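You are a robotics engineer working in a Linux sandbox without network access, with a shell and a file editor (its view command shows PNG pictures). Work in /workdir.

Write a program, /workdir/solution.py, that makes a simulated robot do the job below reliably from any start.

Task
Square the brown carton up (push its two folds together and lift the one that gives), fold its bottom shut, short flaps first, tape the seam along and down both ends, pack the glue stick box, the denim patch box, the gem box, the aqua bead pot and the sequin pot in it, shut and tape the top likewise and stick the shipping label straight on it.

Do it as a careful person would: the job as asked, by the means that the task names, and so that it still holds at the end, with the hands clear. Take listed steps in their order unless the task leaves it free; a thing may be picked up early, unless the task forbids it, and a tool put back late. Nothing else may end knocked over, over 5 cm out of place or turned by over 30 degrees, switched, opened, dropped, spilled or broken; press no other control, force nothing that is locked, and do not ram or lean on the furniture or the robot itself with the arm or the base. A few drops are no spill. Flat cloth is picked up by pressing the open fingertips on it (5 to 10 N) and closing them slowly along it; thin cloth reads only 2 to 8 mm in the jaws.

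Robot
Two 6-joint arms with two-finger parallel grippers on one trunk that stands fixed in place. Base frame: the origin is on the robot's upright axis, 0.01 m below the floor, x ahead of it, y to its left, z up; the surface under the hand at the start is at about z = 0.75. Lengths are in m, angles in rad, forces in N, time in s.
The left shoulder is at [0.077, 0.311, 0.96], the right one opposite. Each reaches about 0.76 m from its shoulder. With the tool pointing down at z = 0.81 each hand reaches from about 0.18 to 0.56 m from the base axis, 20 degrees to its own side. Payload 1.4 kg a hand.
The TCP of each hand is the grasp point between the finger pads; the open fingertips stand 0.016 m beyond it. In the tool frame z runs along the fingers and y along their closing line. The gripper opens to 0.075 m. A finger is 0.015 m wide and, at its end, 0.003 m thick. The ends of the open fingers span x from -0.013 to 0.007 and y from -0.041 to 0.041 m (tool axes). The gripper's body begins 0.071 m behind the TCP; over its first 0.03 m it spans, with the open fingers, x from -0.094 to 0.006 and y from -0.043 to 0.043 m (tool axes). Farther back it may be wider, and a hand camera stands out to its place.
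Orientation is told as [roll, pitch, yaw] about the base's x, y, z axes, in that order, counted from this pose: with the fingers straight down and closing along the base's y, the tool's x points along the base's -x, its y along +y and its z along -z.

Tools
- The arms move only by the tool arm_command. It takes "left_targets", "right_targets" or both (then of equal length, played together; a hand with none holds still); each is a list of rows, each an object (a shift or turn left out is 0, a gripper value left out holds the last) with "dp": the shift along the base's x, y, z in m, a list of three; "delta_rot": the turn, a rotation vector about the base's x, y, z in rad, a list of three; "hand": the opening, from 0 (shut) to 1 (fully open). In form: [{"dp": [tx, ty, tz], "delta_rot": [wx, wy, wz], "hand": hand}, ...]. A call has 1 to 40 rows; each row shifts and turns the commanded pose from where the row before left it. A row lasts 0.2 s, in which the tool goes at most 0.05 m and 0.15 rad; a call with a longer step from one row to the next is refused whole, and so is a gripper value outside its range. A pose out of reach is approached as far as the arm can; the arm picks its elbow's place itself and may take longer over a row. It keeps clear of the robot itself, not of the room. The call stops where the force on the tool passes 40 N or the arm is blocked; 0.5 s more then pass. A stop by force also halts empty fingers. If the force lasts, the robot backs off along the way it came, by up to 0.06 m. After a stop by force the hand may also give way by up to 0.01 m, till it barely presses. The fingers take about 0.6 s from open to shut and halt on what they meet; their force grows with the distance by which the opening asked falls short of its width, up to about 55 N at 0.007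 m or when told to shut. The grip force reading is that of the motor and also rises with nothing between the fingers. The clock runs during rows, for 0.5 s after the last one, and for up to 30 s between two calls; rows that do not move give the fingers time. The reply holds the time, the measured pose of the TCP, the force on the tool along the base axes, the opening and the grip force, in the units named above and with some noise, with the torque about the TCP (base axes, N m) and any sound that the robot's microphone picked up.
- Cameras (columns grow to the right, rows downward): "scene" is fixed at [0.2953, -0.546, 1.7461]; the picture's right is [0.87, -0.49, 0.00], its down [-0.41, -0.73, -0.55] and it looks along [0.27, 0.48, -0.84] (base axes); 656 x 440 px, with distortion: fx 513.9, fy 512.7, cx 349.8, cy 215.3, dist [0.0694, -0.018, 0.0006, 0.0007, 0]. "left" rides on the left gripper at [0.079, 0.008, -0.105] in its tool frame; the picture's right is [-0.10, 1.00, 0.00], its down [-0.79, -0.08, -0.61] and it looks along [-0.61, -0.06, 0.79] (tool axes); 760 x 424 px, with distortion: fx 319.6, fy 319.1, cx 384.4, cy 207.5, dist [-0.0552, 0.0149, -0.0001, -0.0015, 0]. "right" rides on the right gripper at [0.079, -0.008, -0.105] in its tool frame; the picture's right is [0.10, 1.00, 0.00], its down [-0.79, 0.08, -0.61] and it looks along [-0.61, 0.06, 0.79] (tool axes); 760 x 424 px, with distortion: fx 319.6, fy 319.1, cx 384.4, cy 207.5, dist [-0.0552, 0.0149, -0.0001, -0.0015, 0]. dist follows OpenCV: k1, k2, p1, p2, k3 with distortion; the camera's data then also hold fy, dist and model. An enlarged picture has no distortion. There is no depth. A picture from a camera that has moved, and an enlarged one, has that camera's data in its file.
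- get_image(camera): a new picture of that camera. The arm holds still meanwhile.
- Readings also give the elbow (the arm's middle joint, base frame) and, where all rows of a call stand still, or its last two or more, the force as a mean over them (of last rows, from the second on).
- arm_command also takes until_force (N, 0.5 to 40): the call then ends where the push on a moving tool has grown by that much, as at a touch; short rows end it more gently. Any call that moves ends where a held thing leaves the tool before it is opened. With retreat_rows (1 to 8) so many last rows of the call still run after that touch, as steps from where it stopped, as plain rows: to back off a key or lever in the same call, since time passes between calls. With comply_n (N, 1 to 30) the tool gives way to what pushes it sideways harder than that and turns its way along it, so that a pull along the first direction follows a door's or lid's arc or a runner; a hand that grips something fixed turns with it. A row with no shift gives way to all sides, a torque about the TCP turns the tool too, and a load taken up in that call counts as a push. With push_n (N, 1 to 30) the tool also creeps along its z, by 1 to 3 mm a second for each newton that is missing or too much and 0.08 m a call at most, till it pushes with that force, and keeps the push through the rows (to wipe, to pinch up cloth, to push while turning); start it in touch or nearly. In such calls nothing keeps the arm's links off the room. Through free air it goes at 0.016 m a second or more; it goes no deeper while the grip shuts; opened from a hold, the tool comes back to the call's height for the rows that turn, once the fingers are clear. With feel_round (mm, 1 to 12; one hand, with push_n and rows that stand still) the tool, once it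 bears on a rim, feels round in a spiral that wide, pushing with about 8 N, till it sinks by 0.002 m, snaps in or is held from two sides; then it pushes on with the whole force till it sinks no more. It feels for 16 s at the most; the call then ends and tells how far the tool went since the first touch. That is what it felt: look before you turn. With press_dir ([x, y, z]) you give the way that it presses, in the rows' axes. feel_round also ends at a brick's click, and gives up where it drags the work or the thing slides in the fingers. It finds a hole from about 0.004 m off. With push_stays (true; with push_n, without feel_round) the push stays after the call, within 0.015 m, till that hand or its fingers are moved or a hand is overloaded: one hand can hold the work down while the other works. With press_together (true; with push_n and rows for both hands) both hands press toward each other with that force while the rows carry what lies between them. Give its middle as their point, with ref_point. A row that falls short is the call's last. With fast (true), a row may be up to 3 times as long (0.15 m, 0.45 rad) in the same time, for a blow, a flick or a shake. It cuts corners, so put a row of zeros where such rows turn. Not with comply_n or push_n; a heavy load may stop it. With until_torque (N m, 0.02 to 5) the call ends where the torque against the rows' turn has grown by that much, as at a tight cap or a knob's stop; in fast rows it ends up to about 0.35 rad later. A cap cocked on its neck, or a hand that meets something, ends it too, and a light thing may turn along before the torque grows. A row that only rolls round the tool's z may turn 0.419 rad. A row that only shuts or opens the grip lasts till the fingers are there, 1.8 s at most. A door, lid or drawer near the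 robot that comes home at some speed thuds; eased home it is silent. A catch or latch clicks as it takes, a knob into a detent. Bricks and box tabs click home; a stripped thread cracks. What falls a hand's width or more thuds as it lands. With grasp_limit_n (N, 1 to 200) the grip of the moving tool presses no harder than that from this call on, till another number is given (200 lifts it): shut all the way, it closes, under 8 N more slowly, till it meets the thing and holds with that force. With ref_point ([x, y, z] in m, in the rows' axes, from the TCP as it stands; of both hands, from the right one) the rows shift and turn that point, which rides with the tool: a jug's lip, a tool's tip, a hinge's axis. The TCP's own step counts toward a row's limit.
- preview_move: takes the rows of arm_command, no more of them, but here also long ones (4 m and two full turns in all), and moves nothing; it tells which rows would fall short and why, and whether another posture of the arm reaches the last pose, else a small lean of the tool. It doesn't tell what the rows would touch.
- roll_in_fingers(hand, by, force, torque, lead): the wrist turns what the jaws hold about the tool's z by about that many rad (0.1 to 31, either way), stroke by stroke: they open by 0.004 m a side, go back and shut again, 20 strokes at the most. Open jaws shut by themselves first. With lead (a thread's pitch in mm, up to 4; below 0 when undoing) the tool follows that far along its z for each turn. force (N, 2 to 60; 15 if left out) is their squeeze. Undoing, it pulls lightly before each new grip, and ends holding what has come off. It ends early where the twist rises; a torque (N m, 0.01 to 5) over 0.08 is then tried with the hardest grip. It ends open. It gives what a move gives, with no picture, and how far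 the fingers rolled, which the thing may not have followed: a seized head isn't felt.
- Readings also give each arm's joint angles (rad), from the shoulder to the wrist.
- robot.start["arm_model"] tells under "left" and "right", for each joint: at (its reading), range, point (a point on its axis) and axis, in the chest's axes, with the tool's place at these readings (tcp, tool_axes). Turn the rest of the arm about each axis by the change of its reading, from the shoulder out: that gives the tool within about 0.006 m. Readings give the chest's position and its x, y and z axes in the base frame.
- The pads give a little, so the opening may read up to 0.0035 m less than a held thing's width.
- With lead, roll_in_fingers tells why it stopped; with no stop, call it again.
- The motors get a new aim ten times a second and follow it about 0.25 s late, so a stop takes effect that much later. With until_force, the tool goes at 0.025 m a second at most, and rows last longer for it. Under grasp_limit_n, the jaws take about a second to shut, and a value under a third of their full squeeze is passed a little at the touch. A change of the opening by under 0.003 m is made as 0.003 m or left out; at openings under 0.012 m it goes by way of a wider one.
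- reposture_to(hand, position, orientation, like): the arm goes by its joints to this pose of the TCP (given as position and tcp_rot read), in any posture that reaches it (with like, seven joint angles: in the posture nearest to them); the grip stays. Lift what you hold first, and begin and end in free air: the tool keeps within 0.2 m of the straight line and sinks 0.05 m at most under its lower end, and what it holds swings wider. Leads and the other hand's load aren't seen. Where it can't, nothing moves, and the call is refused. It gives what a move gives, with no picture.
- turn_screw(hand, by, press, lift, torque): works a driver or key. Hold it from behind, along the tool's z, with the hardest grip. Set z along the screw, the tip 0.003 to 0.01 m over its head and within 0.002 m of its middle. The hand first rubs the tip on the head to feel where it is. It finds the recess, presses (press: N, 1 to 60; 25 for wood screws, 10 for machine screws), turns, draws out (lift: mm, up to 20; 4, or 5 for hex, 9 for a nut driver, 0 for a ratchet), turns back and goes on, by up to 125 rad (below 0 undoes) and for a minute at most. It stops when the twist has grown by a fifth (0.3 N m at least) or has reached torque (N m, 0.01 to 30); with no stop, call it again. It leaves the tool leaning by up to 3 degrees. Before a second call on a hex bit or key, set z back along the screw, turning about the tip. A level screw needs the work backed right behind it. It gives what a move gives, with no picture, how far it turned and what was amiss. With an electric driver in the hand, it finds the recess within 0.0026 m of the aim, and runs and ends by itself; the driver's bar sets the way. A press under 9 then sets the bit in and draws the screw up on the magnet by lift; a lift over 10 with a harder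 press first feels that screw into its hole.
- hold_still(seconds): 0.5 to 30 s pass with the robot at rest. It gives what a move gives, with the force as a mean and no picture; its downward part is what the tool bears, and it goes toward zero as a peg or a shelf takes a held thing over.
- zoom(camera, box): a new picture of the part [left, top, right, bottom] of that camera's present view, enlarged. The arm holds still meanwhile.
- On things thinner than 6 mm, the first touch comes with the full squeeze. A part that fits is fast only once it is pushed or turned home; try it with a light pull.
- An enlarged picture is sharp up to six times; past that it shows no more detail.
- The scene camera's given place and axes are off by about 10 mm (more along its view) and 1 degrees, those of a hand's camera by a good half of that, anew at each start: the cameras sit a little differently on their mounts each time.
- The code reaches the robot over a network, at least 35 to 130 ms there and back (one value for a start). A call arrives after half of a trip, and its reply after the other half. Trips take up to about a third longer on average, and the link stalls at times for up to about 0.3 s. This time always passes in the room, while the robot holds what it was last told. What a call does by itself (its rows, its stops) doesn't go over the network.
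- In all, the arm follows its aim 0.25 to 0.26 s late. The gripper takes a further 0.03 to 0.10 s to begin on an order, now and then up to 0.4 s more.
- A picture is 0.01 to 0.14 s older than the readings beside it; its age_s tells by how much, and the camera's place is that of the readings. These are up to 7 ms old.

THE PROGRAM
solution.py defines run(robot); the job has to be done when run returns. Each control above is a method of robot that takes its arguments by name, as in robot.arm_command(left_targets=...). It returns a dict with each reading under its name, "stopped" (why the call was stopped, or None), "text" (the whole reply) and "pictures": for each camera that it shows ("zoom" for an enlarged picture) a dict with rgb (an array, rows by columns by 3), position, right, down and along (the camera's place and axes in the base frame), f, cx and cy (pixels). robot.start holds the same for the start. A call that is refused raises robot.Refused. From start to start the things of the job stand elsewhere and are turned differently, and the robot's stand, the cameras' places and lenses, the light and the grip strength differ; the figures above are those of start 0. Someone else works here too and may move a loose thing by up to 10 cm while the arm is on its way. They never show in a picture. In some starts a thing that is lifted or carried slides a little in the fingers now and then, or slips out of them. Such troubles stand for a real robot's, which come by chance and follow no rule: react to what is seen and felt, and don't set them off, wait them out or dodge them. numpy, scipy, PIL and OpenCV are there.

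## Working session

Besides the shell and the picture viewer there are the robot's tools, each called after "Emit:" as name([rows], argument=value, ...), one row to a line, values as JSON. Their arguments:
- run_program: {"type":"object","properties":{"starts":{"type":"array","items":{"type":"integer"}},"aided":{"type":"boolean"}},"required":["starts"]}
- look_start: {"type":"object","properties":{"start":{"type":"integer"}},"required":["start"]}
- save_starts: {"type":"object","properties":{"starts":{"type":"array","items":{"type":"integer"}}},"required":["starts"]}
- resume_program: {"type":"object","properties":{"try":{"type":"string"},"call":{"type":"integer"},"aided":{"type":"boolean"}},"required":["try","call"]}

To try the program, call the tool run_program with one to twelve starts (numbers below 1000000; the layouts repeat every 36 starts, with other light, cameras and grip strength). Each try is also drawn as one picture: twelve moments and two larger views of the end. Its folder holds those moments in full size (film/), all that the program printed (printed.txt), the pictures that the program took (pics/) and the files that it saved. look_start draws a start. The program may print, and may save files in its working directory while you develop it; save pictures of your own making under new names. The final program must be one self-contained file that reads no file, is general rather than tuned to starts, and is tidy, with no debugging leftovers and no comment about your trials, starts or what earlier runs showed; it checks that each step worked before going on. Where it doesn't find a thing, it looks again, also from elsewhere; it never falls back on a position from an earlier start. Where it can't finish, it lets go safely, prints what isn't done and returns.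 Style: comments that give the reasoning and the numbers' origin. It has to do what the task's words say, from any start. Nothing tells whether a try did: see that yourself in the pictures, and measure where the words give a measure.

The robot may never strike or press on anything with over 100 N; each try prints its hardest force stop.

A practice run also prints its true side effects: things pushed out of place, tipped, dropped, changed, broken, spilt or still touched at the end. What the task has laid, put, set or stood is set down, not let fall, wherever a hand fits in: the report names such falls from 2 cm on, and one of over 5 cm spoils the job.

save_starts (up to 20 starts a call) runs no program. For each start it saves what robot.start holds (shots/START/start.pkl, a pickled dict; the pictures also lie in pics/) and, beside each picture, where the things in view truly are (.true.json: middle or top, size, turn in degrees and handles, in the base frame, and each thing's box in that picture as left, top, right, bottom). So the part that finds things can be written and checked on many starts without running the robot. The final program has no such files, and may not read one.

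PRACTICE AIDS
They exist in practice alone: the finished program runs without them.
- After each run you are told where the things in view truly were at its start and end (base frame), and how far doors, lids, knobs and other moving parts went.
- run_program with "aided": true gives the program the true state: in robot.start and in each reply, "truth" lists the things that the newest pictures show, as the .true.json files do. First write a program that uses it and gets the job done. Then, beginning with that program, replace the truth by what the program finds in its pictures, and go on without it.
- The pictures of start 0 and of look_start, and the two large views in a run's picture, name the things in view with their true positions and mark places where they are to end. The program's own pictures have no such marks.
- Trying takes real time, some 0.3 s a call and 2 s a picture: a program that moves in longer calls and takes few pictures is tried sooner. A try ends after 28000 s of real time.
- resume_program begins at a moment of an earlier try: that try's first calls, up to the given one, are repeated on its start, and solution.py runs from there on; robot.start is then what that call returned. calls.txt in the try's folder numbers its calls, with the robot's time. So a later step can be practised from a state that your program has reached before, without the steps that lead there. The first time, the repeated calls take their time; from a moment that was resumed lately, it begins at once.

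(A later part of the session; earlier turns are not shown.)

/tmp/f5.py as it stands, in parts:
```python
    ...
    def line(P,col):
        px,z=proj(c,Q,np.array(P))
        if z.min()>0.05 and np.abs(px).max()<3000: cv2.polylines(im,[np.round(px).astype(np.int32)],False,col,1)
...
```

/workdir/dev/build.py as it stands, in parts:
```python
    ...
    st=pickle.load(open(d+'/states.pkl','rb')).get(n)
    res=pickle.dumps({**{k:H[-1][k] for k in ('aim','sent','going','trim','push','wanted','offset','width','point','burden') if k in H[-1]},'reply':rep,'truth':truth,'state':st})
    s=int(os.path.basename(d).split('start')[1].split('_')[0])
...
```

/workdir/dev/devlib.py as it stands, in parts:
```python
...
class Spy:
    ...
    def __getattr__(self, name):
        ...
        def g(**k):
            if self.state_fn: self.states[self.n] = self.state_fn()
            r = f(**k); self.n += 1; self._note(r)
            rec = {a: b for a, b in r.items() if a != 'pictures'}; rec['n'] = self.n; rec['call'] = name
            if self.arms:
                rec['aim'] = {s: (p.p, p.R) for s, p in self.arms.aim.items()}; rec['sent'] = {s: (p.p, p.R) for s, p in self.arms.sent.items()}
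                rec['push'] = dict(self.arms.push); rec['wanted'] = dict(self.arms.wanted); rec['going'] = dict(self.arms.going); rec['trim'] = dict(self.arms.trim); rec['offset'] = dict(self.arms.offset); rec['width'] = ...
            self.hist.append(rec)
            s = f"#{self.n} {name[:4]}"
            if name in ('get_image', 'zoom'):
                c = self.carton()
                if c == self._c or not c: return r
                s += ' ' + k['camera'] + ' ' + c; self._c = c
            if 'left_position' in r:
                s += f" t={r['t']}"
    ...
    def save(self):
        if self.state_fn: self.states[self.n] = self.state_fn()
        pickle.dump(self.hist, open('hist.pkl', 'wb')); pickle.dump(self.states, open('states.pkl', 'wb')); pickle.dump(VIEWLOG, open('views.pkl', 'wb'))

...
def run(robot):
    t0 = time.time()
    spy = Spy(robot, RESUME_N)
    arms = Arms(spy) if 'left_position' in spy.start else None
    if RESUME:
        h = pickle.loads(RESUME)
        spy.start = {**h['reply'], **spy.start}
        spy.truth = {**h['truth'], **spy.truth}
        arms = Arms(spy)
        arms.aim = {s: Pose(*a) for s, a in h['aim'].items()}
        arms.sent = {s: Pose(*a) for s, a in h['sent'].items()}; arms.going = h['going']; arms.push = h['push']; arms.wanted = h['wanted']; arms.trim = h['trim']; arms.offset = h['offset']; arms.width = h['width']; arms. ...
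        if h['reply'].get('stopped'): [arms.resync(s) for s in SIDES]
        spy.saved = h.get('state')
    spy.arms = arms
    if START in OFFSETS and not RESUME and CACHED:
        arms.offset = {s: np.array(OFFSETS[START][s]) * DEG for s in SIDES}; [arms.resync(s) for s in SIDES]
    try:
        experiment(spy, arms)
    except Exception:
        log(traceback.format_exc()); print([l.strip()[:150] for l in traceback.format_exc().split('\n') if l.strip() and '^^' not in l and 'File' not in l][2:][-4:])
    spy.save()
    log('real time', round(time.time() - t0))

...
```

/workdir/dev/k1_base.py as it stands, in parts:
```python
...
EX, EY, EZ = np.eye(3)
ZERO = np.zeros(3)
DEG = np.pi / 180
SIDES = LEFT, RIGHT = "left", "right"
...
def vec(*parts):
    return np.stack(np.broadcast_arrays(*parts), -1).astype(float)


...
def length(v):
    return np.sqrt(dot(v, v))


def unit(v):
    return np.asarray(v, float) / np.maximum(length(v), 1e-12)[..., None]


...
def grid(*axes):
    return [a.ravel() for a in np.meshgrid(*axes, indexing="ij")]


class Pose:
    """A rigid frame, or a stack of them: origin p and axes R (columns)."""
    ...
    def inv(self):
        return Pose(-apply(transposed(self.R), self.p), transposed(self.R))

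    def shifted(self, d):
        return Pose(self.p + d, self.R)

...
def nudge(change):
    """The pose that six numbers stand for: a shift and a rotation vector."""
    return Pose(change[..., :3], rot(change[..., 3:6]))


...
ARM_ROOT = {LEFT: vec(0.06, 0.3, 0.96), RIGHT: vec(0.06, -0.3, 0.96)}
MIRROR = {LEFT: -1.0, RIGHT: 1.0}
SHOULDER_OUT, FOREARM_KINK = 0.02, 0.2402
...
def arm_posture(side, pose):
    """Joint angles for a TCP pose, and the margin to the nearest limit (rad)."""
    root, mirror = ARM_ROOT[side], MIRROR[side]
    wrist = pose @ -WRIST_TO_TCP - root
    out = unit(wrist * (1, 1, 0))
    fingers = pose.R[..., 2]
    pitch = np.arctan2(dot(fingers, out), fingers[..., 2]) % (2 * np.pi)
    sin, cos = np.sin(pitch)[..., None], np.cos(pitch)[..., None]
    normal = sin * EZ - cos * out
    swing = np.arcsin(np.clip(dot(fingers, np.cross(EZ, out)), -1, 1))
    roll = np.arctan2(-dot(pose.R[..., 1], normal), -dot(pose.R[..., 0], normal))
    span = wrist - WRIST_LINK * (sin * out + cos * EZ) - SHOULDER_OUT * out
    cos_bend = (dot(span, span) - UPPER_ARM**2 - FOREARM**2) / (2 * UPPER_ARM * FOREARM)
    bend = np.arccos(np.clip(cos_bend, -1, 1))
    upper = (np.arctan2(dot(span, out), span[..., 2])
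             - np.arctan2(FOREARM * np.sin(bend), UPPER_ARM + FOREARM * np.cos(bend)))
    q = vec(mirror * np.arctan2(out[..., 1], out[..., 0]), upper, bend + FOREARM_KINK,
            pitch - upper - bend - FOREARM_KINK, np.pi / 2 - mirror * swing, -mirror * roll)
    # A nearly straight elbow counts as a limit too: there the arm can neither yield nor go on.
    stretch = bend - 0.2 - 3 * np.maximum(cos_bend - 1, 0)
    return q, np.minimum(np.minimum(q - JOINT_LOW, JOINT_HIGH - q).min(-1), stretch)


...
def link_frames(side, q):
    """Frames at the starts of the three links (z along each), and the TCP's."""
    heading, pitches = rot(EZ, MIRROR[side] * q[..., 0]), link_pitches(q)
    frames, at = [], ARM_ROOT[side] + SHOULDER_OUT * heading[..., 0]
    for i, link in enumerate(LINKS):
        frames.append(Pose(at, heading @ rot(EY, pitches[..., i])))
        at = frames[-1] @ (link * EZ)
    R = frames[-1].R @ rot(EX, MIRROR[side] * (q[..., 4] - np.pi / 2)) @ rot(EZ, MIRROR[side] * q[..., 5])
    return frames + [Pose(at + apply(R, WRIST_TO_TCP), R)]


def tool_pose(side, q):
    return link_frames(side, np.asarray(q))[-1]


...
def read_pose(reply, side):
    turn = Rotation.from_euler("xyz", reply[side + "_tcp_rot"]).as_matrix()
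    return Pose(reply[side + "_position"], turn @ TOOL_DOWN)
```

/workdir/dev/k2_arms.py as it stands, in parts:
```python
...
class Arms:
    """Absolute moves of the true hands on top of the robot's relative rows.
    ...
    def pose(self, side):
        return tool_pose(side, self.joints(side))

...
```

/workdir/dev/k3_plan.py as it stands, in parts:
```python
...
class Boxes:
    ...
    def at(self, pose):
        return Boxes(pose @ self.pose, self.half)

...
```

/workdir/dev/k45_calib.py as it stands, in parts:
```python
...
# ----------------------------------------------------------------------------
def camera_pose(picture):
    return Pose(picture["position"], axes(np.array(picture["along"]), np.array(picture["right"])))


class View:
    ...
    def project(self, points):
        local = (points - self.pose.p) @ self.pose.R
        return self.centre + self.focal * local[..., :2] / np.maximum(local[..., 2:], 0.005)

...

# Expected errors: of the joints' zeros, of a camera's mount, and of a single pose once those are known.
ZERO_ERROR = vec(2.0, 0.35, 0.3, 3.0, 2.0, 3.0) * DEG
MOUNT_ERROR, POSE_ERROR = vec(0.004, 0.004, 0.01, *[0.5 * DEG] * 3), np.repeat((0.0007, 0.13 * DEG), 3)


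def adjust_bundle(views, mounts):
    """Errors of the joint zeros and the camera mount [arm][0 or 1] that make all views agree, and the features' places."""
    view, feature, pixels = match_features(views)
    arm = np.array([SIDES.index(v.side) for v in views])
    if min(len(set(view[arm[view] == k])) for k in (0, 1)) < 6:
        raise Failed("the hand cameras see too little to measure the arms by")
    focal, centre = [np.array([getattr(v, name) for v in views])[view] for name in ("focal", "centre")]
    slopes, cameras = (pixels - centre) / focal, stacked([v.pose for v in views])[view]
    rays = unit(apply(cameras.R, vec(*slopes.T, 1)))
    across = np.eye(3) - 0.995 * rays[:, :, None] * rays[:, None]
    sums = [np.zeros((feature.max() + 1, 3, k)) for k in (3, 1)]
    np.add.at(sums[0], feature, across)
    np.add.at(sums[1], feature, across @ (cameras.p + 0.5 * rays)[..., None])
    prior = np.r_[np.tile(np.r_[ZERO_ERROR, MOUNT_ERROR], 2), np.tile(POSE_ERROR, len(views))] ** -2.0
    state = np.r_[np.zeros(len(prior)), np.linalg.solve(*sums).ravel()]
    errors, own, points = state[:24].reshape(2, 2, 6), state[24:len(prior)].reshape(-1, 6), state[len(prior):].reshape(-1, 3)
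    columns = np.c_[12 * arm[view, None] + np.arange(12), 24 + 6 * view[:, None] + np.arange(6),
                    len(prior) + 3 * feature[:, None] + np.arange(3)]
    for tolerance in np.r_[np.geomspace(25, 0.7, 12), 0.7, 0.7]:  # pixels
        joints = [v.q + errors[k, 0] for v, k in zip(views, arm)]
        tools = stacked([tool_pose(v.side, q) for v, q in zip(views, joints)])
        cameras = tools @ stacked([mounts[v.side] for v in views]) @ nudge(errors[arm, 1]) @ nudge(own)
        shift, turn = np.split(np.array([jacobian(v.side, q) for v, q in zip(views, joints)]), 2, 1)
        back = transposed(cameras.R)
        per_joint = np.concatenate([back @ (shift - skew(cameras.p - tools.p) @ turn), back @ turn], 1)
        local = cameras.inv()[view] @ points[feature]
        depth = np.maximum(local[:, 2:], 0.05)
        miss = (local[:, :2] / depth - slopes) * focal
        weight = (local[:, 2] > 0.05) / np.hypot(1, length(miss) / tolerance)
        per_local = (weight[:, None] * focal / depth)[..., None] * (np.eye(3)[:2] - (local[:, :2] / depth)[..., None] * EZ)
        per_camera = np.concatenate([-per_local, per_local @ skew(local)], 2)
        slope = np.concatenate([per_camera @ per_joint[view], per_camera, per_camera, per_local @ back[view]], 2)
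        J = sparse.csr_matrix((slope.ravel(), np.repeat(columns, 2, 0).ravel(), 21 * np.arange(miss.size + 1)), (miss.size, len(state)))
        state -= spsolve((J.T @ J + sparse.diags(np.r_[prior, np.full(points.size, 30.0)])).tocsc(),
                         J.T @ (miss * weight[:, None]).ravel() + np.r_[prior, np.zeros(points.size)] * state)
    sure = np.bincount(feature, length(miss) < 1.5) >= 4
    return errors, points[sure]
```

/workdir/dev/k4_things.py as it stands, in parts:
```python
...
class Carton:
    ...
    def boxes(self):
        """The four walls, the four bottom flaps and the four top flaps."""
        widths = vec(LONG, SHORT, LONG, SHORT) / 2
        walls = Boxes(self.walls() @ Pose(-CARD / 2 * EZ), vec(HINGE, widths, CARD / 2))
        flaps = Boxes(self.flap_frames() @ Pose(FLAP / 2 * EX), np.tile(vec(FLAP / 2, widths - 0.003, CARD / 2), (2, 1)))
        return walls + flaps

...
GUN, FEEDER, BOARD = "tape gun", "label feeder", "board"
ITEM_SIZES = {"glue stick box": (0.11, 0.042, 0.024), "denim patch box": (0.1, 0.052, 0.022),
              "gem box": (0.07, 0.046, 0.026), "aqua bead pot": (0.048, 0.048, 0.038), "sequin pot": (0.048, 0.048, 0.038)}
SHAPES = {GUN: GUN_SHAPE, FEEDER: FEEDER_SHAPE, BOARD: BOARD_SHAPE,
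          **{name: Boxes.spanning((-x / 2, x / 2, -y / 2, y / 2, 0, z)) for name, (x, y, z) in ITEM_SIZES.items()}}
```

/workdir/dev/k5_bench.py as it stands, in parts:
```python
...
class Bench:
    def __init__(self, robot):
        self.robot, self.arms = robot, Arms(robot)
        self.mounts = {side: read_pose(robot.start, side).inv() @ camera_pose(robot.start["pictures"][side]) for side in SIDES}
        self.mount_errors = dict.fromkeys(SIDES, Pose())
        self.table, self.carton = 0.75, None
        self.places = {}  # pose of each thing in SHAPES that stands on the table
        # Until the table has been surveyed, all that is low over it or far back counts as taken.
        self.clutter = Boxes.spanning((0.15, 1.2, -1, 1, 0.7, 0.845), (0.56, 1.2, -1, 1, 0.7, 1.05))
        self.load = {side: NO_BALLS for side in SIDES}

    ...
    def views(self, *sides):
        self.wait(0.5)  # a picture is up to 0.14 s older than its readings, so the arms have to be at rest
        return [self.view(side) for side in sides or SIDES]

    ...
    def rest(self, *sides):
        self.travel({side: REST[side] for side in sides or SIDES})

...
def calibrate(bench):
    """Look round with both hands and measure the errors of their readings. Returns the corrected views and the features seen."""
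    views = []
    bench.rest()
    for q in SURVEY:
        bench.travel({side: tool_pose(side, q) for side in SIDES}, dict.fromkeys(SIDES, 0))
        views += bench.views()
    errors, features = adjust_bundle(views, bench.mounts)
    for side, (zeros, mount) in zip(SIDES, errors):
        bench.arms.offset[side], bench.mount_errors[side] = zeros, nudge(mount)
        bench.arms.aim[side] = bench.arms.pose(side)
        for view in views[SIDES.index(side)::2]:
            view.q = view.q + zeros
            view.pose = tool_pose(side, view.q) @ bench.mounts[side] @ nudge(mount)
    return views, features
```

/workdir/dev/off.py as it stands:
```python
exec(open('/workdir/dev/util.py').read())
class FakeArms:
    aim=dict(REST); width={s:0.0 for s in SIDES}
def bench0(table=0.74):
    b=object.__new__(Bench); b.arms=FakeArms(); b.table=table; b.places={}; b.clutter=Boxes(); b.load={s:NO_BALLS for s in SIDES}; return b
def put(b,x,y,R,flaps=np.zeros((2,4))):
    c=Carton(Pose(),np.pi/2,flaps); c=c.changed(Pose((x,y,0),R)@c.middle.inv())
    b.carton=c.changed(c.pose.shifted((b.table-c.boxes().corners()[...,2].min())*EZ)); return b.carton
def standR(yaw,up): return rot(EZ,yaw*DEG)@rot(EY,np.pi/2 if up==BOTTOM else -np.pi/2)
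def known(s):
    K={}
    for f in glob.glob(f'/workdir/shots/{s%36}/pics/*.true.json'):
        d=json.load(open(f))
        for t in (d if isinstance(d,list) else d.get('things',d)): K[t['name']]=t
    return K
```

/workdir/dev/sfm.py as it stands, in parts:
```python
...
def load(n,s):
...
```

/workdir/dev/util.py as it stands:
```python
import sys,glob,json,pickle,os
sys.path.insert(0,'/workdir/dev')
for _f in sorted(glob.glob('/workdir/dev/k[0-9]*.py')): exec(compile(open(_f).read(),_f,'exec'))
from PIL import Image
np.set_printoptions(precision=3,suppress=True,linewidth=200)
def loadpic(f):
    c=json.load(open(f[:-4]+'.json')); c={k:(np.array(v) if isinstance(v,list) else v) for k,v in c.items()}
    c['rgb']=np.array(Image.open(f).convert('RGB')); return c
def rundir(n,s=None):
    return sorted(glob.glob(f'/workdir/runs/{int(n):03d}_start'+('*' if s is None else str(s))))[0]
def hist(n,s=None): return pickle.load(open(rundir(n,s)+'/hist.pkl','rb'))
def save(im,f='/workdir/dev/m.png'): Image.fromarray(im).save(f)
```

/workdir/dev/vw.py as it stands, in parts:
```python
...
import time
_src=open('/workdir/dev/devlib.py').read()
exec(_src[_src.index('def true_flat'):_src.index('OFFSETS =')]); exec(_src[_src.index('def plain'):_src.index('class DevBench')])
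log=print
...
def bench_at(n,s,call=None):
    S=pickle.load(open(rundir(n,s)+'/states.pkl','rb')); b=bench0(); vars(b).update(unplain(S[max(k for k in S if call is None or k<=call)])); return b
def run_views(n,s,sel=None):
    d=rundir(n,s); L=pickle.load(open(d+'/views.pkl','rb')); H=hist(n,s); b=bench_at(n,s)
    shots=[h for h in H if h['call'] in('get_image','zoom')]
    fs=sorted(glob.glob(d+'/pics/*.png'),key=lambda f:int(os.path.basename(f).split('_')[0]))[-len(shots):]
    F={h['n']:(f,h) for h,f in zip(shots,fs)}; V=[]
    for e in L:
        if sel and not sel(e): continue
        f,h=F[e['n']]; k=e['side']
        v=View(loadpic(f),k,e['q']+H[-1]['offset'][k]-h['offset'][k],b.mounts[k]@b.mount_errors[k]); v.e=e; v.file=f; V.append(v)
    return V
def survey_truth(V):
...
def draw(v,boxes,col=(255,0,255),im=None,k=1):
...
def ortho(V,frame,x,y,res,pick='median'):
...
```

View /workdir/dev/m.png

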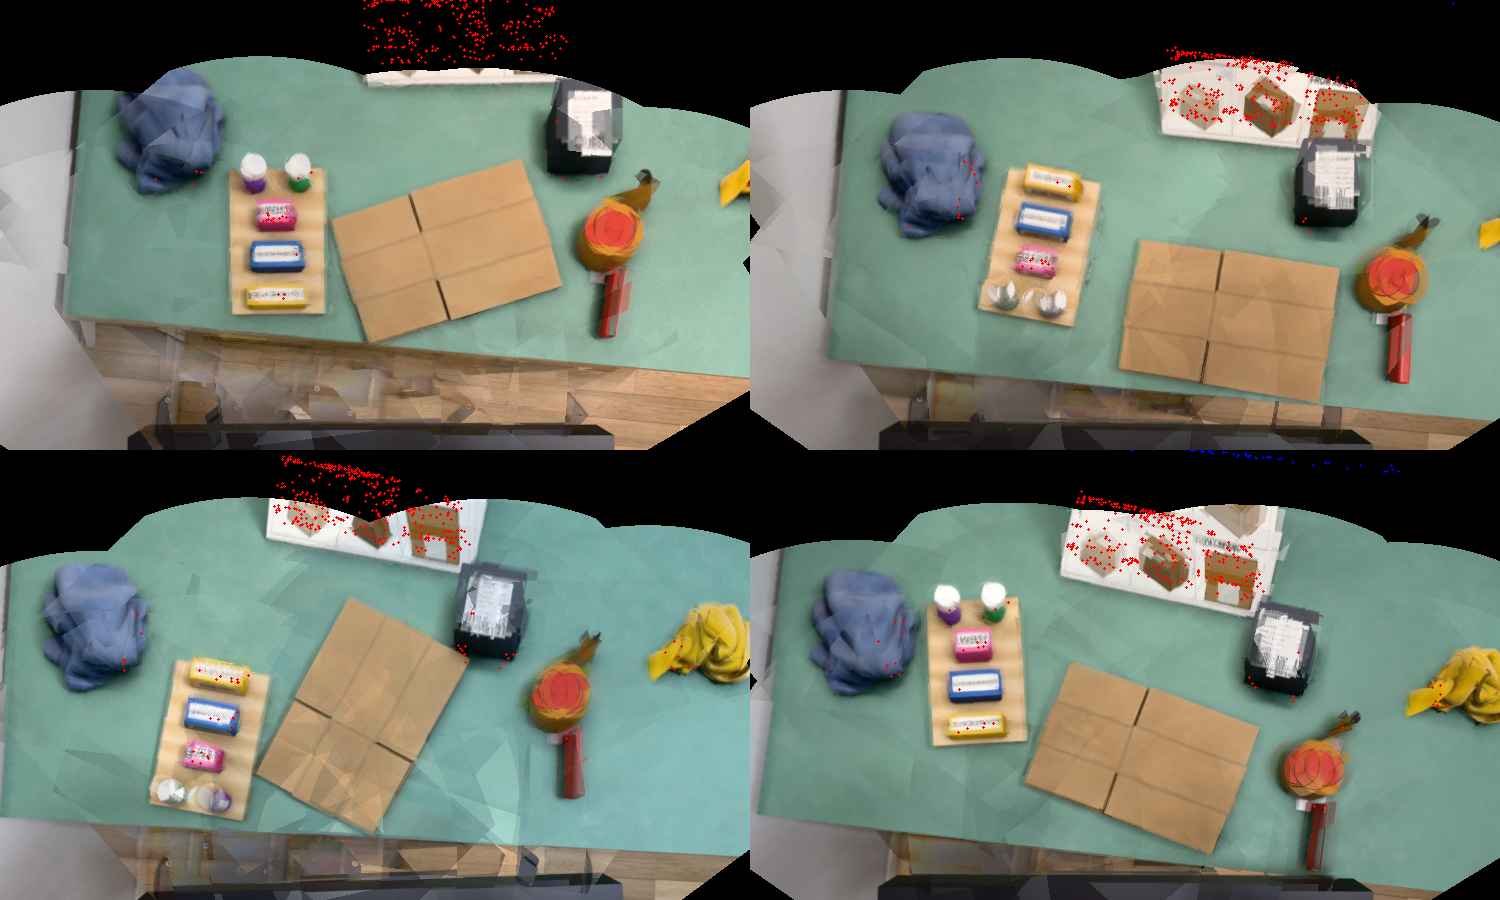

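```bash
cd /workdir && cat > dev/c3.py <<'EOF'
exec(open('dev/vw.py').read())
D={}
def samp(v,P):
    px=v.project(P); u,w=px.T; ok=(u>1)&(u<758)&(w>1)&(w<400)&(w<160+1.5*np.abs(u-385))&(unit(v.pose.p-P)[:,2]>0.5)
    return cv2.blur(v.rgb,(3,3))[w[ok].round().astype(int),u[ok].round().astype(int)].astype(float)
crops=[]
for s in range(12):
    V=run_views(59,s); z,C,P=survey_truth(V); G={}
    for k in SIDES:
        m=[]
        for v in V:
            if v.side==k:
                h=cv2.cvtColor(v.rgb,cv2.COLOR_RGB2HSV); g=(h[...,0]>55)&(h[...,0]<95)&(h[...,1]>35)&(h[...,2]>60)
                if g.mean()>0.05: m.append(np.median(v.rgb[g],0))
        m=np.array(m); G[k]=np.median(m,0); print(s,k,G[k],'G range',m[:,1].min(),m[:,1].max(),'ratio sd',(m/m[:,1:2]).std(0)[::2].round(3))
    pts={'carton':C.pose@vec(*grid(np.linspace(-.1,.1,8),np.linspace(-.25,.1,8)),0.009),'wood':P[BOARD]@vec(*grid(np.linspace(-.05,.05,8),(-.085,.085)),0.008),
     'red':P[GUN]@vec(*grid((-.02,0,.02),(-.02,0,.02)),0.058),'handle':P[GUN]@vec(np.linspace(-.17,-.09,5),-.027,0.03),'roll':P[GUN]@vec(.047*np.cos(np.arange(12)/2),.047*np.sin(np.arange(12)/2),0.053),
     'label':P[FEEDER]@vec(*grid((-.08,-.03,.02),(-.032,.032)),0.075),'feeder':P[FEEDER]@vec(*grid((-.03,0,.04),(-.048,.048)),0.075)}
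    for n,(a,b,c) in ITEM_SIZES.items():
        if a!=b: pts[n]=P[n]@vec(*grid((-a/3,0,a/3),(-b/2+.003,b/2-.003)),c)
        else: pts['lid']=P[n]@vec(*grid((-.01,.01),(-.01,.01)),c)
    for v in V:
        gain=vec(105,150,130)/G[v.side]
        for n in ('aqua bead pot','sequin pot'):
            d=unit((v.pose.p-P[n].p)*(1,1,0)); pts[n]=P[n].p+0.023*d+vec(0,0,[.003,.005]) if unit(v.pose.p-P[n].p)[2]<0.75 else np.zeros((0,3))
        for n,p in pts.items(): D.setdefault(n,[]).append(samp(v,p)*gain)
        D.setdefault('finger',[]).append(v.rgb[260:340:10,[360,410]].reshape(-1,3)*gain)
        h=cv2.cvtColor(v.rgb,cv2.COLOR_RGB2HSV); g=(h[...,0]>55)&(h[...,0]<95)&(h[...,1]>35)&(h[...,2]>50); g=ndimage.binary_erosion(g,iterations=3); D.setdefault('table',[]).append(v.rgb[g][::500]*gain)
for n,d in D.items():
    d=np.vstack(d); h=cv2.cvtColor(np.float32(d[None]/255),cv2.COLOR_RGB2HSV)[0]; m=np.median(h[:,0]); h[:,0]=(h[:,0]-m+180)%360-180+m
    print(f'{n:16s}',len(d),np.median(d,0).round(),'H',np.percentile(h[:,0],(3,50,97)).round(),'S',np.percentile(h[:,1],(3,50,97)).round(2),'V',np.percentile(h[:,2],(3,50,97)).round(2))
EOF
python3 dev/c3.py
```

```text
0 left [121. 158. 143.] G range 136.0 182.0 ratio sd [0.008 0.006]
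0 right [137. 169. 149.] G range 136.0 181.0 ratio sd [0.007 0.008]
1 left [107. 136. 123.] G range 119.0 167.0 ratio sd [0.007 0.008]
1 right [102. 131. 118.] G range 98.0 143.0 ratio sd [0.009 0.007]
2 left [141. 176. 156.] G range 158.0 205.0 ratio sd [0.007 0.005]
2 right [141. 181. 161.] G range 151.0 202.0 ratio sd [0.004 0.008]
3 left [127. 159. 140.] G range 146.0 184.0 ratio sd [0.007 0.005]
3 right [123. 154. 136.] G range 117.0 181.0 ratio sd [0.008 0.009]
4 left [134.5 164.5 142. ] G range 146.0 188.0 ratio sd [0.006 0.007]
4 right [163. 204. 174.] G range 173.0 221.0 ratio sd [0.006 0.009]
5 left [114.5 143.  125.5] G range 133.0 159.0 ratio sd [0.007 0.005]
5 right [106.5 141.5 123.5] G range 112.0 163.0 ratio sd [0.008 0.009]
6 left [122.5 152.5 131. ] G range 140.0 169.0 ratio sd [0.007 0.006]
6 right [129.5 166.  140. ] G range 131.0 179.0 ratio sd [0.004 0.009]
7 left [135. 177. 164.] G range 140.0 213.0 ratio sd [0.009 0.007]
7 right [108.5 153.  147. ] G range 125.0 175.0 ratio sd [0.006 0.01 ]
8 left [125.  158.  134.5] G range 139.0 179.0 ratio sd [0.01  0.004]
numpy/_core/fromnumeric.py:3860: RuntimeWarning: Mean of empty slice.
  return _methods._mean(a, axis=axis, dtype=dtype,
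numpy/_core/_methods.py:144: RuntimeWarning: invalid value encountered in scalar divide
  ret = ret.dtype.type(ret / rcount)
Traceback (most recent call last):
  File "/workdir/dev/c3.py", line 15, in <module>
    m=np.array(m); G[k]=np.median(m,0); print(s,k,G[k],'G range',m[:,1].min(),m[:,1].max(),'ratio sd',(m/m[:,1:2]).std(0)[::2].round(3))
                                                                 ~^^^^^
IndexError: too many indices for array: array is 1-dimensional, but 2 were indexed
```

```bash
cd /workdir && python3 - <<'EOF'
s=open('dev/c3.py').read()
s=s.replace('''                h=cv2.cvtColor(v.rgb,cv2.COLOR_RGB2HSV); g=(h[...,0]>55)&(h[...,0]<95)&(h[...,1]>35)&(h[...,2]>60)
                if g.mean()>0.05: m.append(np.median(v.rgb[g],0))
        m=np.array(m); G[k]=np.median(m,0); print(s,k,G[k],'G range',m[:,1].min(),m[:,1].max(),'ratio sd',(m/m[:,1:2]).std(0)[::2].round(3))''','''                m.append(samp(v,vec(*grid(np.arange(.33,.7,.02),np.arange(-.6,.6,.02)),.74)))
        m=np.vstack(m)+1; c=np.log(m[:,::2]/m[:,1:2]); near=length(c[::10,None]-c)<0.04; G[k]=np.median(m[near[near.sum(1).argmax()]],0); print(s,k,G[k],near.mean(1).max().round(2),end='; ')''')
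s=s.replace("vec(105,150,130)","vec(125,160,142)")
s=s.replace("h=cv2.cvtColor(v.rgb,cv2.COLOR_RGB2HSV); g=(h[...,0]>55)&(h[...,0]<95)&(h[...,1]>35)&(h[...,2]>50)","h=cv2.cvtColor(np.uint8(np.clip(v.rgb*gain,0,255)),cv2.COLOR_RGB2HSV); g=(h[...,0]>55)&(h[...,0]<95)&(h[...,1]>25)&(h[...,2]>50)")
open('dev/c3.py','w').write(s)
EOF
python3 dev/c3.py; python3 -c "
exec(open('dev/vw.py').read())
R=[]
for s,i in ((8,11),(4,11),(1,10),(7,3)):
    V=run_views(59,s); z,C,P=survey_truth(V); v=V[i]
    B=sum((SHAPES[n].at(P[n]) for n in P),C.boxes()); R.append(draw(v,B))
save(np.vstack([np.hstack(R[:2]),np.hstack(R[2:])]))
"
```

```text
0 left [120. 157. 142.] 0.4; 0 right [135.  167.5 148. ] 0.33; 1 left [114. 144. 130.] 0.43; 1 right [105. 134. 120.] 0.47; 2 left [153. 192. 172.] 0.37; 2 right [151. 191. 171.] 0.43; 3 left [136. 169. 150.] 0.44; 3 right [125. 155. 136.] 0.47; 4 left [129. 158. 136.] 0.4; 4 right [246. 192. 130.] 0.3; 5 left [122. 152. 134.] 0.33; 5 right [111. 146. 129.] 0.37; 6 left [127. 157. 135.] 0.4; 6 right [131. 166. 139.] 0.33; 7 left [140. 183. 169.] 0.39; 7 right [115. 160. 154.] 0.42; 8 left [144. 180. 154.] 0.44; 8 right [140. 164. 125.] 0.49; 9 left [133. 172. 156.] 0.38; 9 right [120. 156. 142.] 0.49; 10 left [130. 168. 150.] 0.47; 10 right [133. 172. 155.] 0.48; 11 left [125. 154. 133.] 0.5; 11 right [119. 145. 125.] 0.49; carton           7554 [183. 147. 102.] H [ 30.  32. 150.] S [0.21 0.45 0.54] V [0.48 0.72 0.84]
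wood             1741 [199. 169. 130.] H [ 32.  35. 163.] S [0.16 0.34 0.47] V [0.42 0.78 0.93]
red              746 [204.  71.  54.] H [-7.  5. 59.] S [0.39 0.74 0.85] V [0.5  0.8  0.92]
handle           310 [144.  56.  42.] H [-0.  7. 21.] S [0.26 0.72 0.96] V [0.26 0.57 0.9 ]
roll             973 [190. 132.  54.] H [  3.  33. 153.] S [0.19 0.73 0.87] V [0.34 0.75 0.9 ]
label            491 [154. 175. 167.] H [  8. 153. 247.] S [0.01 0.06 0.53] V [0.09 0.69 1.07]
feeder           451 [121. 150. 137.] H [ 22. 153. 239.] S [0.01 0.1  0.55] V [0.2  0.6  1.04]
glue stick box   612 [192. 175. 133.] H [ 32.  42. 190.] S [0.04 0.25 0.68] V [0.44 0.76 0.99]
denim patch box  630 [159. 148. 146.] H [-127.   35.  218.] S [0.02 0.34 0.72] V [0.31 0.69 0.92]
gem box          597 [194. 137. 138.] H [-63.  12. 113.] S [0.04 0.38 0.68] V [0.3  0.76 0.96]
lid              354 [216. 212. 207.] H [ 13.  37. 206.] S [0.01 0.06 0.47] V [0.34 0.86 0.99]
aqua bead pot    130 [ 60. 109.  71.] H [ 34. 120. 195.] S [0.08 0.49 0.87] V [0.25 0.44 0.76]
sequin pot       123 [91. 56. 95.] H [204. 311. 397.] S [0.09 0.45 0.76] V [0.21 0.41 0.75]
finger           5376 [27. 22. 13.] H [-86.  32. 147.] S [0.02 0.37 0.92] V [0.01 0.11 0.42]
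table            35125 [120. 154. 137.] H [142. 150. 157.] S [0.2  0.23 0.27] V [0.41 0.61 0.73]
```

View /workdir/dev/m.png

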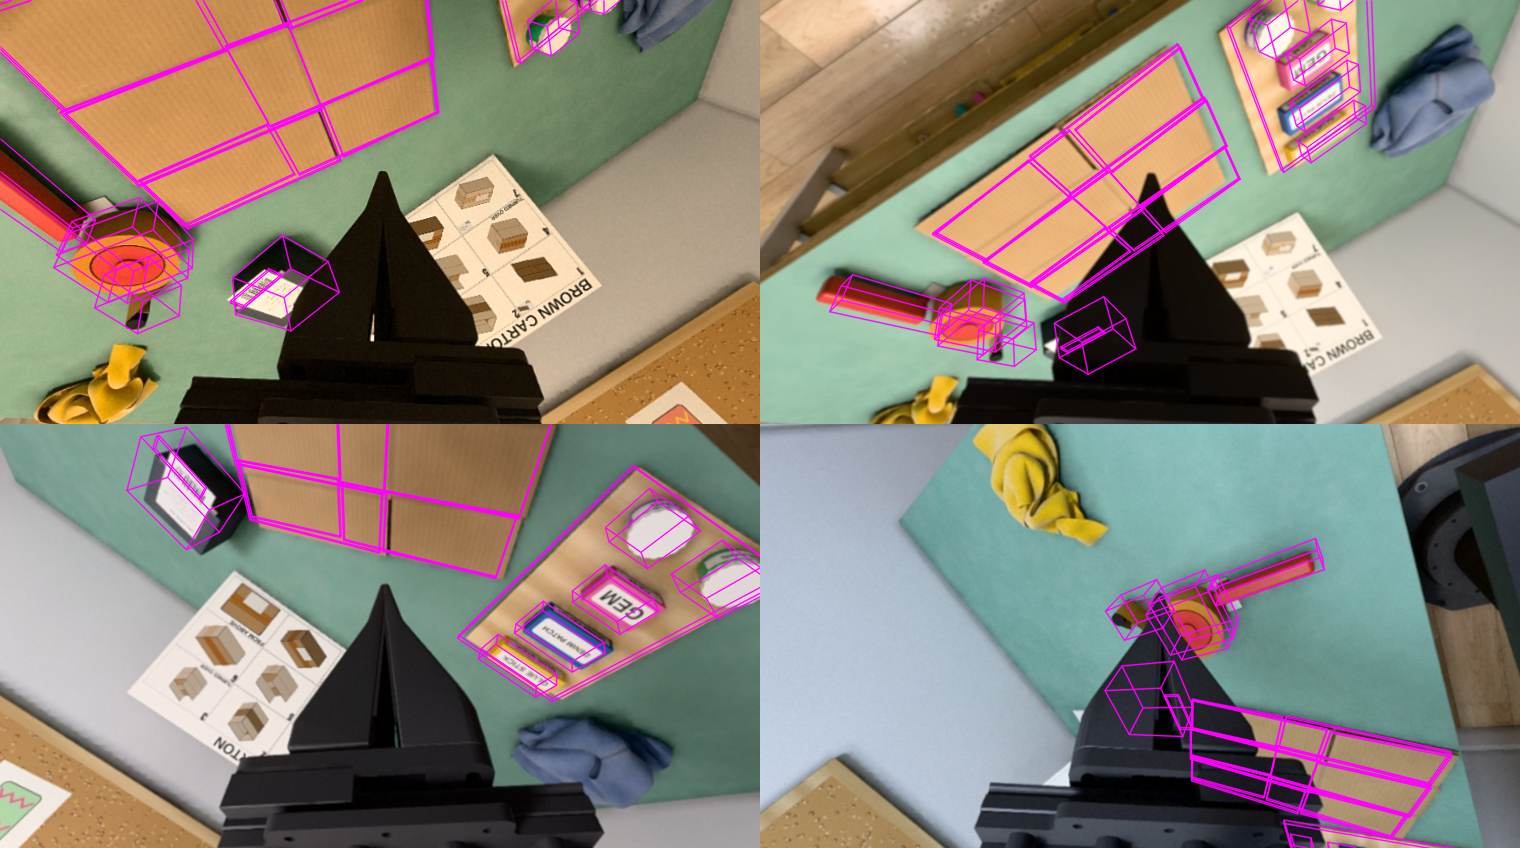

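```bash
cd /workdir && python3 -c "
exec(open('dev/off.py').read())
for s in (0,1,2,4,5,7,11,28):
    st=pickle.load(open(f'/workdir/shots/{s}/start.pkl','rb')); m=st['arm_model']
    if s==0: print(m['left'])
    j=lambda k:(m[k]['joints'] if 'joints' in m[k] else m[k])[0]
    print(s,[(j(k)['point'],j(k)['axis']) for k in SIDES],st['chest position'],st['chest axes'][0],[(arm_posture(k,read_pose(st,k))[0]-st[k+'_joint angles']).round(3) for k in SIDES])
"
```

```text
{'at': [-0.59638, 0.10402, 0.0, 1.62141, 1.42105, 1.57149, -0.58224], 'range': [[-2.58309, 3.01942], [-1.53589, 2.05949], [0.0, 0.0], [0.03491, 3.05433], [-1.53589, 1.53589], [0.03491, 3.10669], [-2.05949, 2.05949]], 'point': [[0.06, 0.3, -0.0409], [0.0766, 0.3112, 0.0], [0.0766, 0.3112, 0.0], [0.0993, 0.3266, 0.2626], [0.3072, 0.4678, 0.2841], [0.3396, 0.4898, 0.2099], [0.3067, 0.4675, 0.1748]], 'axis': [[0.0, 0.0, -1.0], [-0.5616, 0.8274, 0.0], [0.0, 0.0, 0.0], [-0.5616, 0.8274, 0.0], [-0.5616, 0.8274, 0.0], [0.8274, 0.5616, -0.005], [0.0045, 0.0023, 1.0]], 'slides': [False, False, False, False, False, False, False], 'tcp': [0.2621, 0.4666, 0.044], 'tool_axes': [[-0.9999, -0.0142, 0.0045], [-0.0142, 0.9999, -0.0022], [-0.0045, -0.0023, -1.0]]}Traceback (most recent call last):
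  File "<string>", line 7, in <module>
    print(s,[(j(k)['point'],j(k)['axis']) for k in SIDES],st['chest position'],st['chest axes'][0],[(arm_posture(k,read_pose(st,k))[0]-st[k+'_joint angles']).round(3) for k in SIDES])
              ~^^^
  File "<string>", line 6, in <lambda>
    j=lambda k:(m[k]['joints'] if 'joints' in m[k] else m[k])[0]
               ~~~~~~~~~~~~~~~~~~~~~~~~~~~~~~~~~~~~~~~~~~~~~~^^^
KeyError: 0
```

```bash
cd /workdir && cat > dev/c4.py <<'EOF'
exec(open('dev/vw.py').read())
for s in (0,1,2,4,7,28):
    st=pickle.load(open(f'/workdir/shots/{s}/start.pkl','rb')); m=st['arm_model']
    print(s,[m[k]['point'][0] for k in SIDES],st['chest position'],st['chest axes'][0],[(arm_posture(k,read_pose(st,k))[0]-np.delete(st[k+'_joint angles'],2)).round(3) for k in SIDES])
src=open('dev/k45_calib.py').read().replace("    sure = np.bincount","    print('own rms',(own/POSE_ERROR).std(0).round(2),'inl',(length(miss)<1.5).mean().round(2),'shared',len(set(feature[arm[view]==0])&set(feature[arm[view]==1])),np.bincount(view))\n    sure = np.bincount")
exec(src)
for s in (1,4):
    V=run_views(59,s); b=bench_at(59,s)
    for v in V: v.q=v.e['q']; v.pose=tool_pose(v.side,v.q)@b.mounts[v.side]
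    e,p=adjust_bundle(V,b.mounts); print((e[:,0]/DEG).round(2).tolist(),(e[:,1,:3]*1000).round(1).tolist(),(e[:,1,3:]/DEG).round(1).tolist())
EOF
python3 dev/c4.py
```

```text
0 [[0.06, 0.3, -0.0409], [0.06, -0.3, -0.0409]] [0.0001, -0.0001, 0.96] [1.0, -0.0002, 0.0] [array([ 0.002,  0.   , -0.001, -0.   ,  0.002,  0.002]), array([-0.   ,  0.002, -0.   , -0.001, -0.   ,  0.   ])]
1 [[0.06, 0.3, -0.0409], [0.06, -0.3, -0.0409]] [-0.0, 0.0001, 0.9603] [1.0, -0.0003, 0.0] [array([ 0.001, -0.001, -0.001,  0.001, -0.   ,  0.001]), array([-0.001,  0.001, -0.   ,  0.001, -0.001, -0.002])]
2 [[0.06, 0.3, -0.0409], [0.06, -0.3, -0.0409]] [0.0001, 0.0001, 0.9601] [1.0, -0.0004, 0.0] [array([-0.   ,  0.   , -0.001,  0.   ,  0.001, -0.   ]), array([-0.   ,  0.   , -0.001,  0.001,  0.001, -0.   ])]
4 [[0.06, 0.3, -0.0409], [0.06, -0.3, -0.0409]] [-0.0001, 0.0, 0.9602] [1.0, 0.0002, 0.0] [array([-0.001,  0.001, -0.001,  0.   ,  0.001, -0.001]), array([ 0.,  0.,  0., -0., -0.,  0.])]
7 [[0.06, 0.3, -0.0409], [0.06, -0.3, -0.0409]] [-0.0, 0.0002, 0.96] [1.0, 0.0, 0.0] [array([-0.001, -0.002, -0.   , -0.   ,  0.   ,  0.   ]), array([-0.002,  0.002, -0.001,  0.001, -0.001, -0.002])]
28 [[0.06, 0.3, -0.0409], [0.06, -0.3, -0.0409]] [-0.0001, -0.0001, 0.9599] [1.0, 0.0001, 0.0] [array([-0.002, -0.001,  0.   , -0.   , -0.001,  0.   ]), array([-0.   , -0.002,  0.001, -0.001,  0.001, -0.001])]
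own rms [0.47 0.26 0.66 0.75 0.64 0.86] inl 0.91 shared 539 [113 132  16   3 307 328 308 271 299 246 214 227  98 163 266 248 183 173 197 159 258 227 289 190 141 148 135  76]
[[-2.02, 0.22, 0.2, -0.35, -1.35, -1.84], [1.74, -0.27, 0.5, -5.11, 0.46, -0.79]] [[-0.7, 4.9, 2.8], [3.6, 1.0, -10.4]] [[0.3, 0.1, 0.1], [0.1, 0.4, 0.1]]
own rms [0.43 0.49 0.38 1.25 1.09 0.76] inl 0.91 shared 411 [ 90  75   5  22 307 264 282 289 280 209 230 170 167  48 234 210 185 170 193 146 182 190 288 188 121 124  51  93]
[[3.04, -0.06, 0.18, -4.36, 2.67, -2.88], [-1.59, 0.46, 0.16, 1.94, 1.83, 0.94]] [[-1.8, -0.5, 10.5], [-2.2, 0.1, 1.3]] [[0.4, -0.1, 0.1], [0.4, -0.1, 0.1]]
```

```bash
cd /workdir && python3 - <<'EOF'
s=open('dev/k45_calib.py').read()
s=s.replace('''# Expected errors: of the joints' zeros, of a camera's mount, and of a single pose once those are known.
ZERO_ERROR = vec(2.0, 0.35, 0.3, 3.0, 2.0, 3.0) * DEG
MOUNT_ERROR, POSE_ERROR = vec(0.004, 0.004, 0.01, *[0.5 * DEG] * 3), np.repeat((0.0007, 0.13 * DEG), 3)
''','''# Expected errors of an arm (joint zeros, camera mount, place of the base), and of a single pose once those are known.
ARM_ERROR = np.r_[vec(0.4, 0.35, 0.3, 3, 2, 3) * DEG, np.repeat((0.004, 0.5 * DEG), 3), 0.012, 0.012, 0.005]
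POSE_ERROR = np.repeat((0.0006, 0.12 * DEG), 3)
''')
s=s.replace('"""Errors of the joint zeros and the camera mount [arm][0 or 1] that make all views agree, and the features\' places."""','"""The errors of both arms that make all views agree (Gauss-Newton with robust weights), and the features\' places."""')
s=s.replace("np.tile(np.r_[ZERO_ERROR, MOUNT_ERROR], 2)","ARM_ERROR, ARM_ERROR")
s=s.replace("state[:24].reshape(2, 2, 6), state[24:len(prior)]","state[:30].reshape(2, 15), state[30:len(prior)]")
s=s.replace("12 * arm[view, None] + np.arange(12), 24 +","15 * arm[view, None] + np.arange(15), 30 +")
s=s.replace("errors[k, 0]","errors[k, :6]").replace("nudge(errors[arm, 1])","nudge(errors[arm, 6:12])")
s=s.replace("local = cameras.inv()[view]","local = cameras.shifted(errors[arm, 12:]).inv()[view]")
s=s.replace('''        slope = np.concatenate([per_camera @ per_joint[view], per_camera, per_camera, per_local @ back[view]], 2)''','''        per_point = per_local @ back[view]
        slope = np.concatenate([per_camera @ per_joint[view], per_camera, -per_point, per_camera, per_point], 2)''')
s=s.replace("21 * np.arange","24 * np.arange")
open('dev/k45_calib.py','w').write(s)
EOF
cat > dev/c4.py <<'EOF'
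exec(open('dev/vw.py').read())
src=open('dev/k45_calib.py').read().replace("    sure = np.bincount","    print('own',(own/POSE_ERROR).std(0).round(1),end=' '); OWN.append(own.copy())\n    sure = np.bincount")
exec(src); OWN=[]
for s in range(12):
    V=run_views(59,s); b=bench_at(59,s)
    for v in V: v.q=v.e['q']; v.pose=tool_pose(v.side,v.q)@b.mounts[v.side]
    e,p=adjust_bundle(V,b.mounts); print((e[:,:6]/DEG).round(1).tolist(),(e[:,6:9]*1000).round().astype(int).tolist(),(e[:,12:]*1000).round().astype(int).tolist())
    pickle.dump((e,p),open(f'/tmp/cal{s}.pkl','wb'))
print((np.mean(OWN,0)/POSE_ERROR).std(0),(np.std(OWN,0)/POSE_ERROR).mean(0))
EOF
python3 dev/c4.py
```

```text
own [0.3 0.3 0.3 0.8 0.8 0.7] [[0.2, 0.3, 0.1, -0.5, -0.1, -4.4], [0.2, 0.5, 0.5, -1.1, 0.8, 7.1]] [[4, -1, -4], [2, -1, 2]] [[2, 2, -3], [-2, -1, 3]]
own [0.4 0.2 0.6 0.7 0.6 0.9] [[-0.1, 0.4, 0.2, -0.5, -1.3, -1.8], [0.0, -0.3, 0.4, -5.1, 0.4, -0.8]] [[-1, 4, 3], [4, 1, -10]] [[9, 2, 1], [-10, -2, -1]]
own [0.4 0.3 0.4 0.8 0.8 0.8] [[-0.7, -0.1, -0.1, 3.7, -3.2, 0.9], [-0.6, -0.1, 0.4, -3.5, -0.5, -3.8]] [[3, -8, 0], [0, 3, 5]] [[14, 1, -5], [-15, -1, 5]]
own [0.3 0.2 0.3 0.5 0.6 0.5] [[0.1, 0.4, -0.1, -1.9, -0.7, -1.8], [0.1, 0.5, 0.1, 0.1, 1.1, -1.0]] [[2, -1, 4], [-1, -1, 22]] [[-3, 0, 0], [3, 1, 0]]
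own [0.4 0.4 0.4 1.1 1.1 0.8] [[0.6, -0.1, 0.3, -4.3, 2.7, -2.9], [0.5, 0.2, 0.2, 2.2, 1.8, 0.9]] [[-2, 0, 10], [-2, 1, 2]] [[-12, -4, 2], [11, 4, -2]]
own [0.4 0.4 0.4 0.7 0.8 0.8] [[-0.0, -0.4, -0.2, -3.5, -0.7, 0.5], [-0.1, 0.0, -0.1, 2.4, -0.3, 0.3]] [[-5, 4, -7], [-3, 3, 5]] [[-12, 3, 1], [11, -3, -1]]
own [0.3 0.2 0.3 0.8 0.7 0.7] [[0.5, -0.0, 0.1, -2.2, 2.5, 3.2], [0.5, -0.0, 0.3, -1.5, 1.2, -1.3]] [[1, -2, -8], [-4, 7, -7]] [[-3, -2, 1], [3, 2, -1]]
own [0.7 0.5 0.4 0.5 1.  0.7] [[0.1, 0.4, 0.6, 4.2, -0.0, -0.4], [0.2, 0.1, 0.2, -1.3, 0.0, -2.2]] [[2, -5, -8], [-5, 2, -3]] [[11, -1, -2], [-11, 1, 2]]
own [0.3 0.3 0.3 0.6 0.5 0.6] [[0.2, -0.1, -0.2, -3.2, 1.1, 1.8], [0.1, 0.1, -0.2, -0.5, -0.3, 2.6]] [[0, -5, -5], [0, 1, 1]] [[-6, 2, -1], [6, -2, 1]]
own [0.3 0.2 0.3 0.6 0.5 0.6] [[-0.2, 0.6, 0.2, -1.9, -2.1, 0.4], [-0.2, 0.6, 0.1, -0.8, 0.6, 2.6]] [[-6, 1, 0], [0, -3, 10]] [[0, 3, 1], [0, -2, -1]]
own [0.2 0.3 0.3 0.5 0.6 0.5] [[-0.1, 0.2, -0.0, -0.8, -0.8, 1.9], [-0.1, 0.3, -0.4, 1.7, -0.4, -3.5]] [[-1, 3, 0], [-3, 1, 3]] [[-4, 2, 2], [4, -2, -2]]
own [0.5 0.2 0.9 0.6 0.7 0.8] [[0.0, -0.0, 0.2, -4.1, -0.5, 1.9], [-0.1, 0.4, 0.0, 2.4, -0.5, 1.2]] [[0, -6, -6], [0, -3, 1]] [[-12, 3, 1], [11, -3, -1]]
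[0.241 0.15  0.16  0.442 0.546 0.467] [0.258 0.234 0.325 0.489 0.46  0.493]
```

```bash
cd /workdir && python3 - <<'EOF'
s=open('dev/k1_base.py').read()
s=s.replace('''MIRROR = {LEFT''','''ROOT_SHIFT = dict.fromkeys(SIDES, ZERO)  # how far each base truly stands from there; calibrate() measures it
MIRROR = {LEFT''')
s=s.replace("root, mirror = ARM_ROOT[side], MIRROR[side]","root, mirror = ARM_ROOT[side] + ROOT_SHIFT[side], MIRROR[side]")
s=s.replace("frames, at = [], ARM_ROOT[side] + ","frames, at = [], ARM_ROOT[side] + ROOT_SHIFT[side] + ")
s=s.replace('return Pose(reply[side + "_position"], turn','return Pose(reply[side + "_position"] + ROOT_SHIFT[side], turn')
open('dev/k1_base.py','w').write(s)
s=open('dev/k45_calib.py').read()
s=s.replace('''def camera_pose(picture):
    return Pose(picture["position"], axes''','''def camera_pose(picture, side):
    return Pose(picture["position"] + ROOT_SHIFT[side], axes''')
open('dev/k45_calib.py','w').write(s)
s=open('dev/k5_bench.py').read()
s=s.replace('camera_pose(robot.start["pictures"][side])','camera_pose(robot.start["pictures"][side], side)').replace("camera_pose(picture)","camera_pose(picture, side)")
s=s.replace("        self.robot, self.arms = robot, Arms(robot)\n","        ROOT_SHIFT.update(dict.fromkeys(SIDES, ZERO))\n        self.robot, self.arms = robot, Arms(robot)\n")
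a=s.index("    for side, (zeros, mount) in zip"); 
s=s[:a]+'''    for side, error in zip(SIDES, errors):
        arms.offset[side], bench.mount_errors[side], ROOT_SHIFT[side] = error[:6], nudge(error[6:12]), error[12:]
        arms.sent[side] = arms.sent[side].shifted(ROOT_SHIFT[side])
        arms.aim[side] = arms.pose(side)
        for view in views[SIDES.index(side)::2]:
            view.q = view.q + arms.offset[side]
            view.pose = tool_pose(side, view.q) @ bench.mounts[side] @ bench.mount_errors[side]
    return views, features
'''
s=s.replace("    views = []\n    bench.rest()","    arms, views = bench.arms, []\n    bench.rest()")
open('dev/k5_bench.py','w').write(s)
s=open('dev/devlib.py').read()
s=s.replace("rec['burden'] = dict(self.arms.burden)","rec['burden'] = dict(self.arms.burden); rec['root'] = dict(ROOT_SHIFT)")
s=s.replace("        spy.truth = {**h['truth'], **spy.truth}\n","        spy.truth = {**h['truth'], **spy.truth}; ROOT_SHIFT.update(h.get('root', {}))\n")
open('dev/devlib.py','w').write(s)
s=open('dev/build.py').read()
s=s.replace("'point','burden')","'point','burden','root')")
open('dev/build.py','w').write(s)
s=open('dev/vw.py').read()
s=s.replace("    for e in L:\n","""    off=H[-1]['offset']; ROOT_SHIFT.update(H[-1].get('root',{}))
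    if int(n)==59:
        E,b.features=pickle.load(open(f'/workdir/dev/cal/cal{s}.pkl','rb')); off={}
        for k,x in zip(SIDES,E): off[k],b.mount_errors[k],ROOT_SHIFT[k]=x[:6],nudge(x[6:12]),x[12:]
    run_views.bench=b
    for e in L:
""").replace("H[-1]['offset'][k]-","off[k]-")
open('dev/vw.py','w').write(s)
EOF
mkdir -p dev/cal; cp /tmp/cal*.pkl dev/cal/; python3 -c "
exec(open('dev/vw.py').read())
V=run_views(59,9); z,C,P=survey_truth(V)
def g(im,x,y,res):
    for a in np.arange(-0.3,0.3,0.05):
        cv2.line(im,(0,int((x[1]-a)/res)),(8 if abs(a)>1e-6 else 999,int((x[1]-a)/res)),(255,0,255)); cv2.line(im,(int((y[1]-a)/res),0),(int((y[1]-a)/res),8 if abs(a)>1e-6 else 999),(255,0,255))
    return im
def o(n,h,x,y): return g(ortho(V,P[n]@Pose(h*EZ),x,y,0.0006),x,y,0.0006)
R=[o(GUN,.058,(-.21,.15),(-.09,.09)),o(GUN,.04,(-.21,.15),(-.09,.09)),o(BOARD,.032,(-.18,.18),(-.11,.11)),o(FEEDER,.075,(-.18,.18),(-.09,.09))]
save(np.hstack([r[:600] for r in R]))
"
```

```text
(no output)
```

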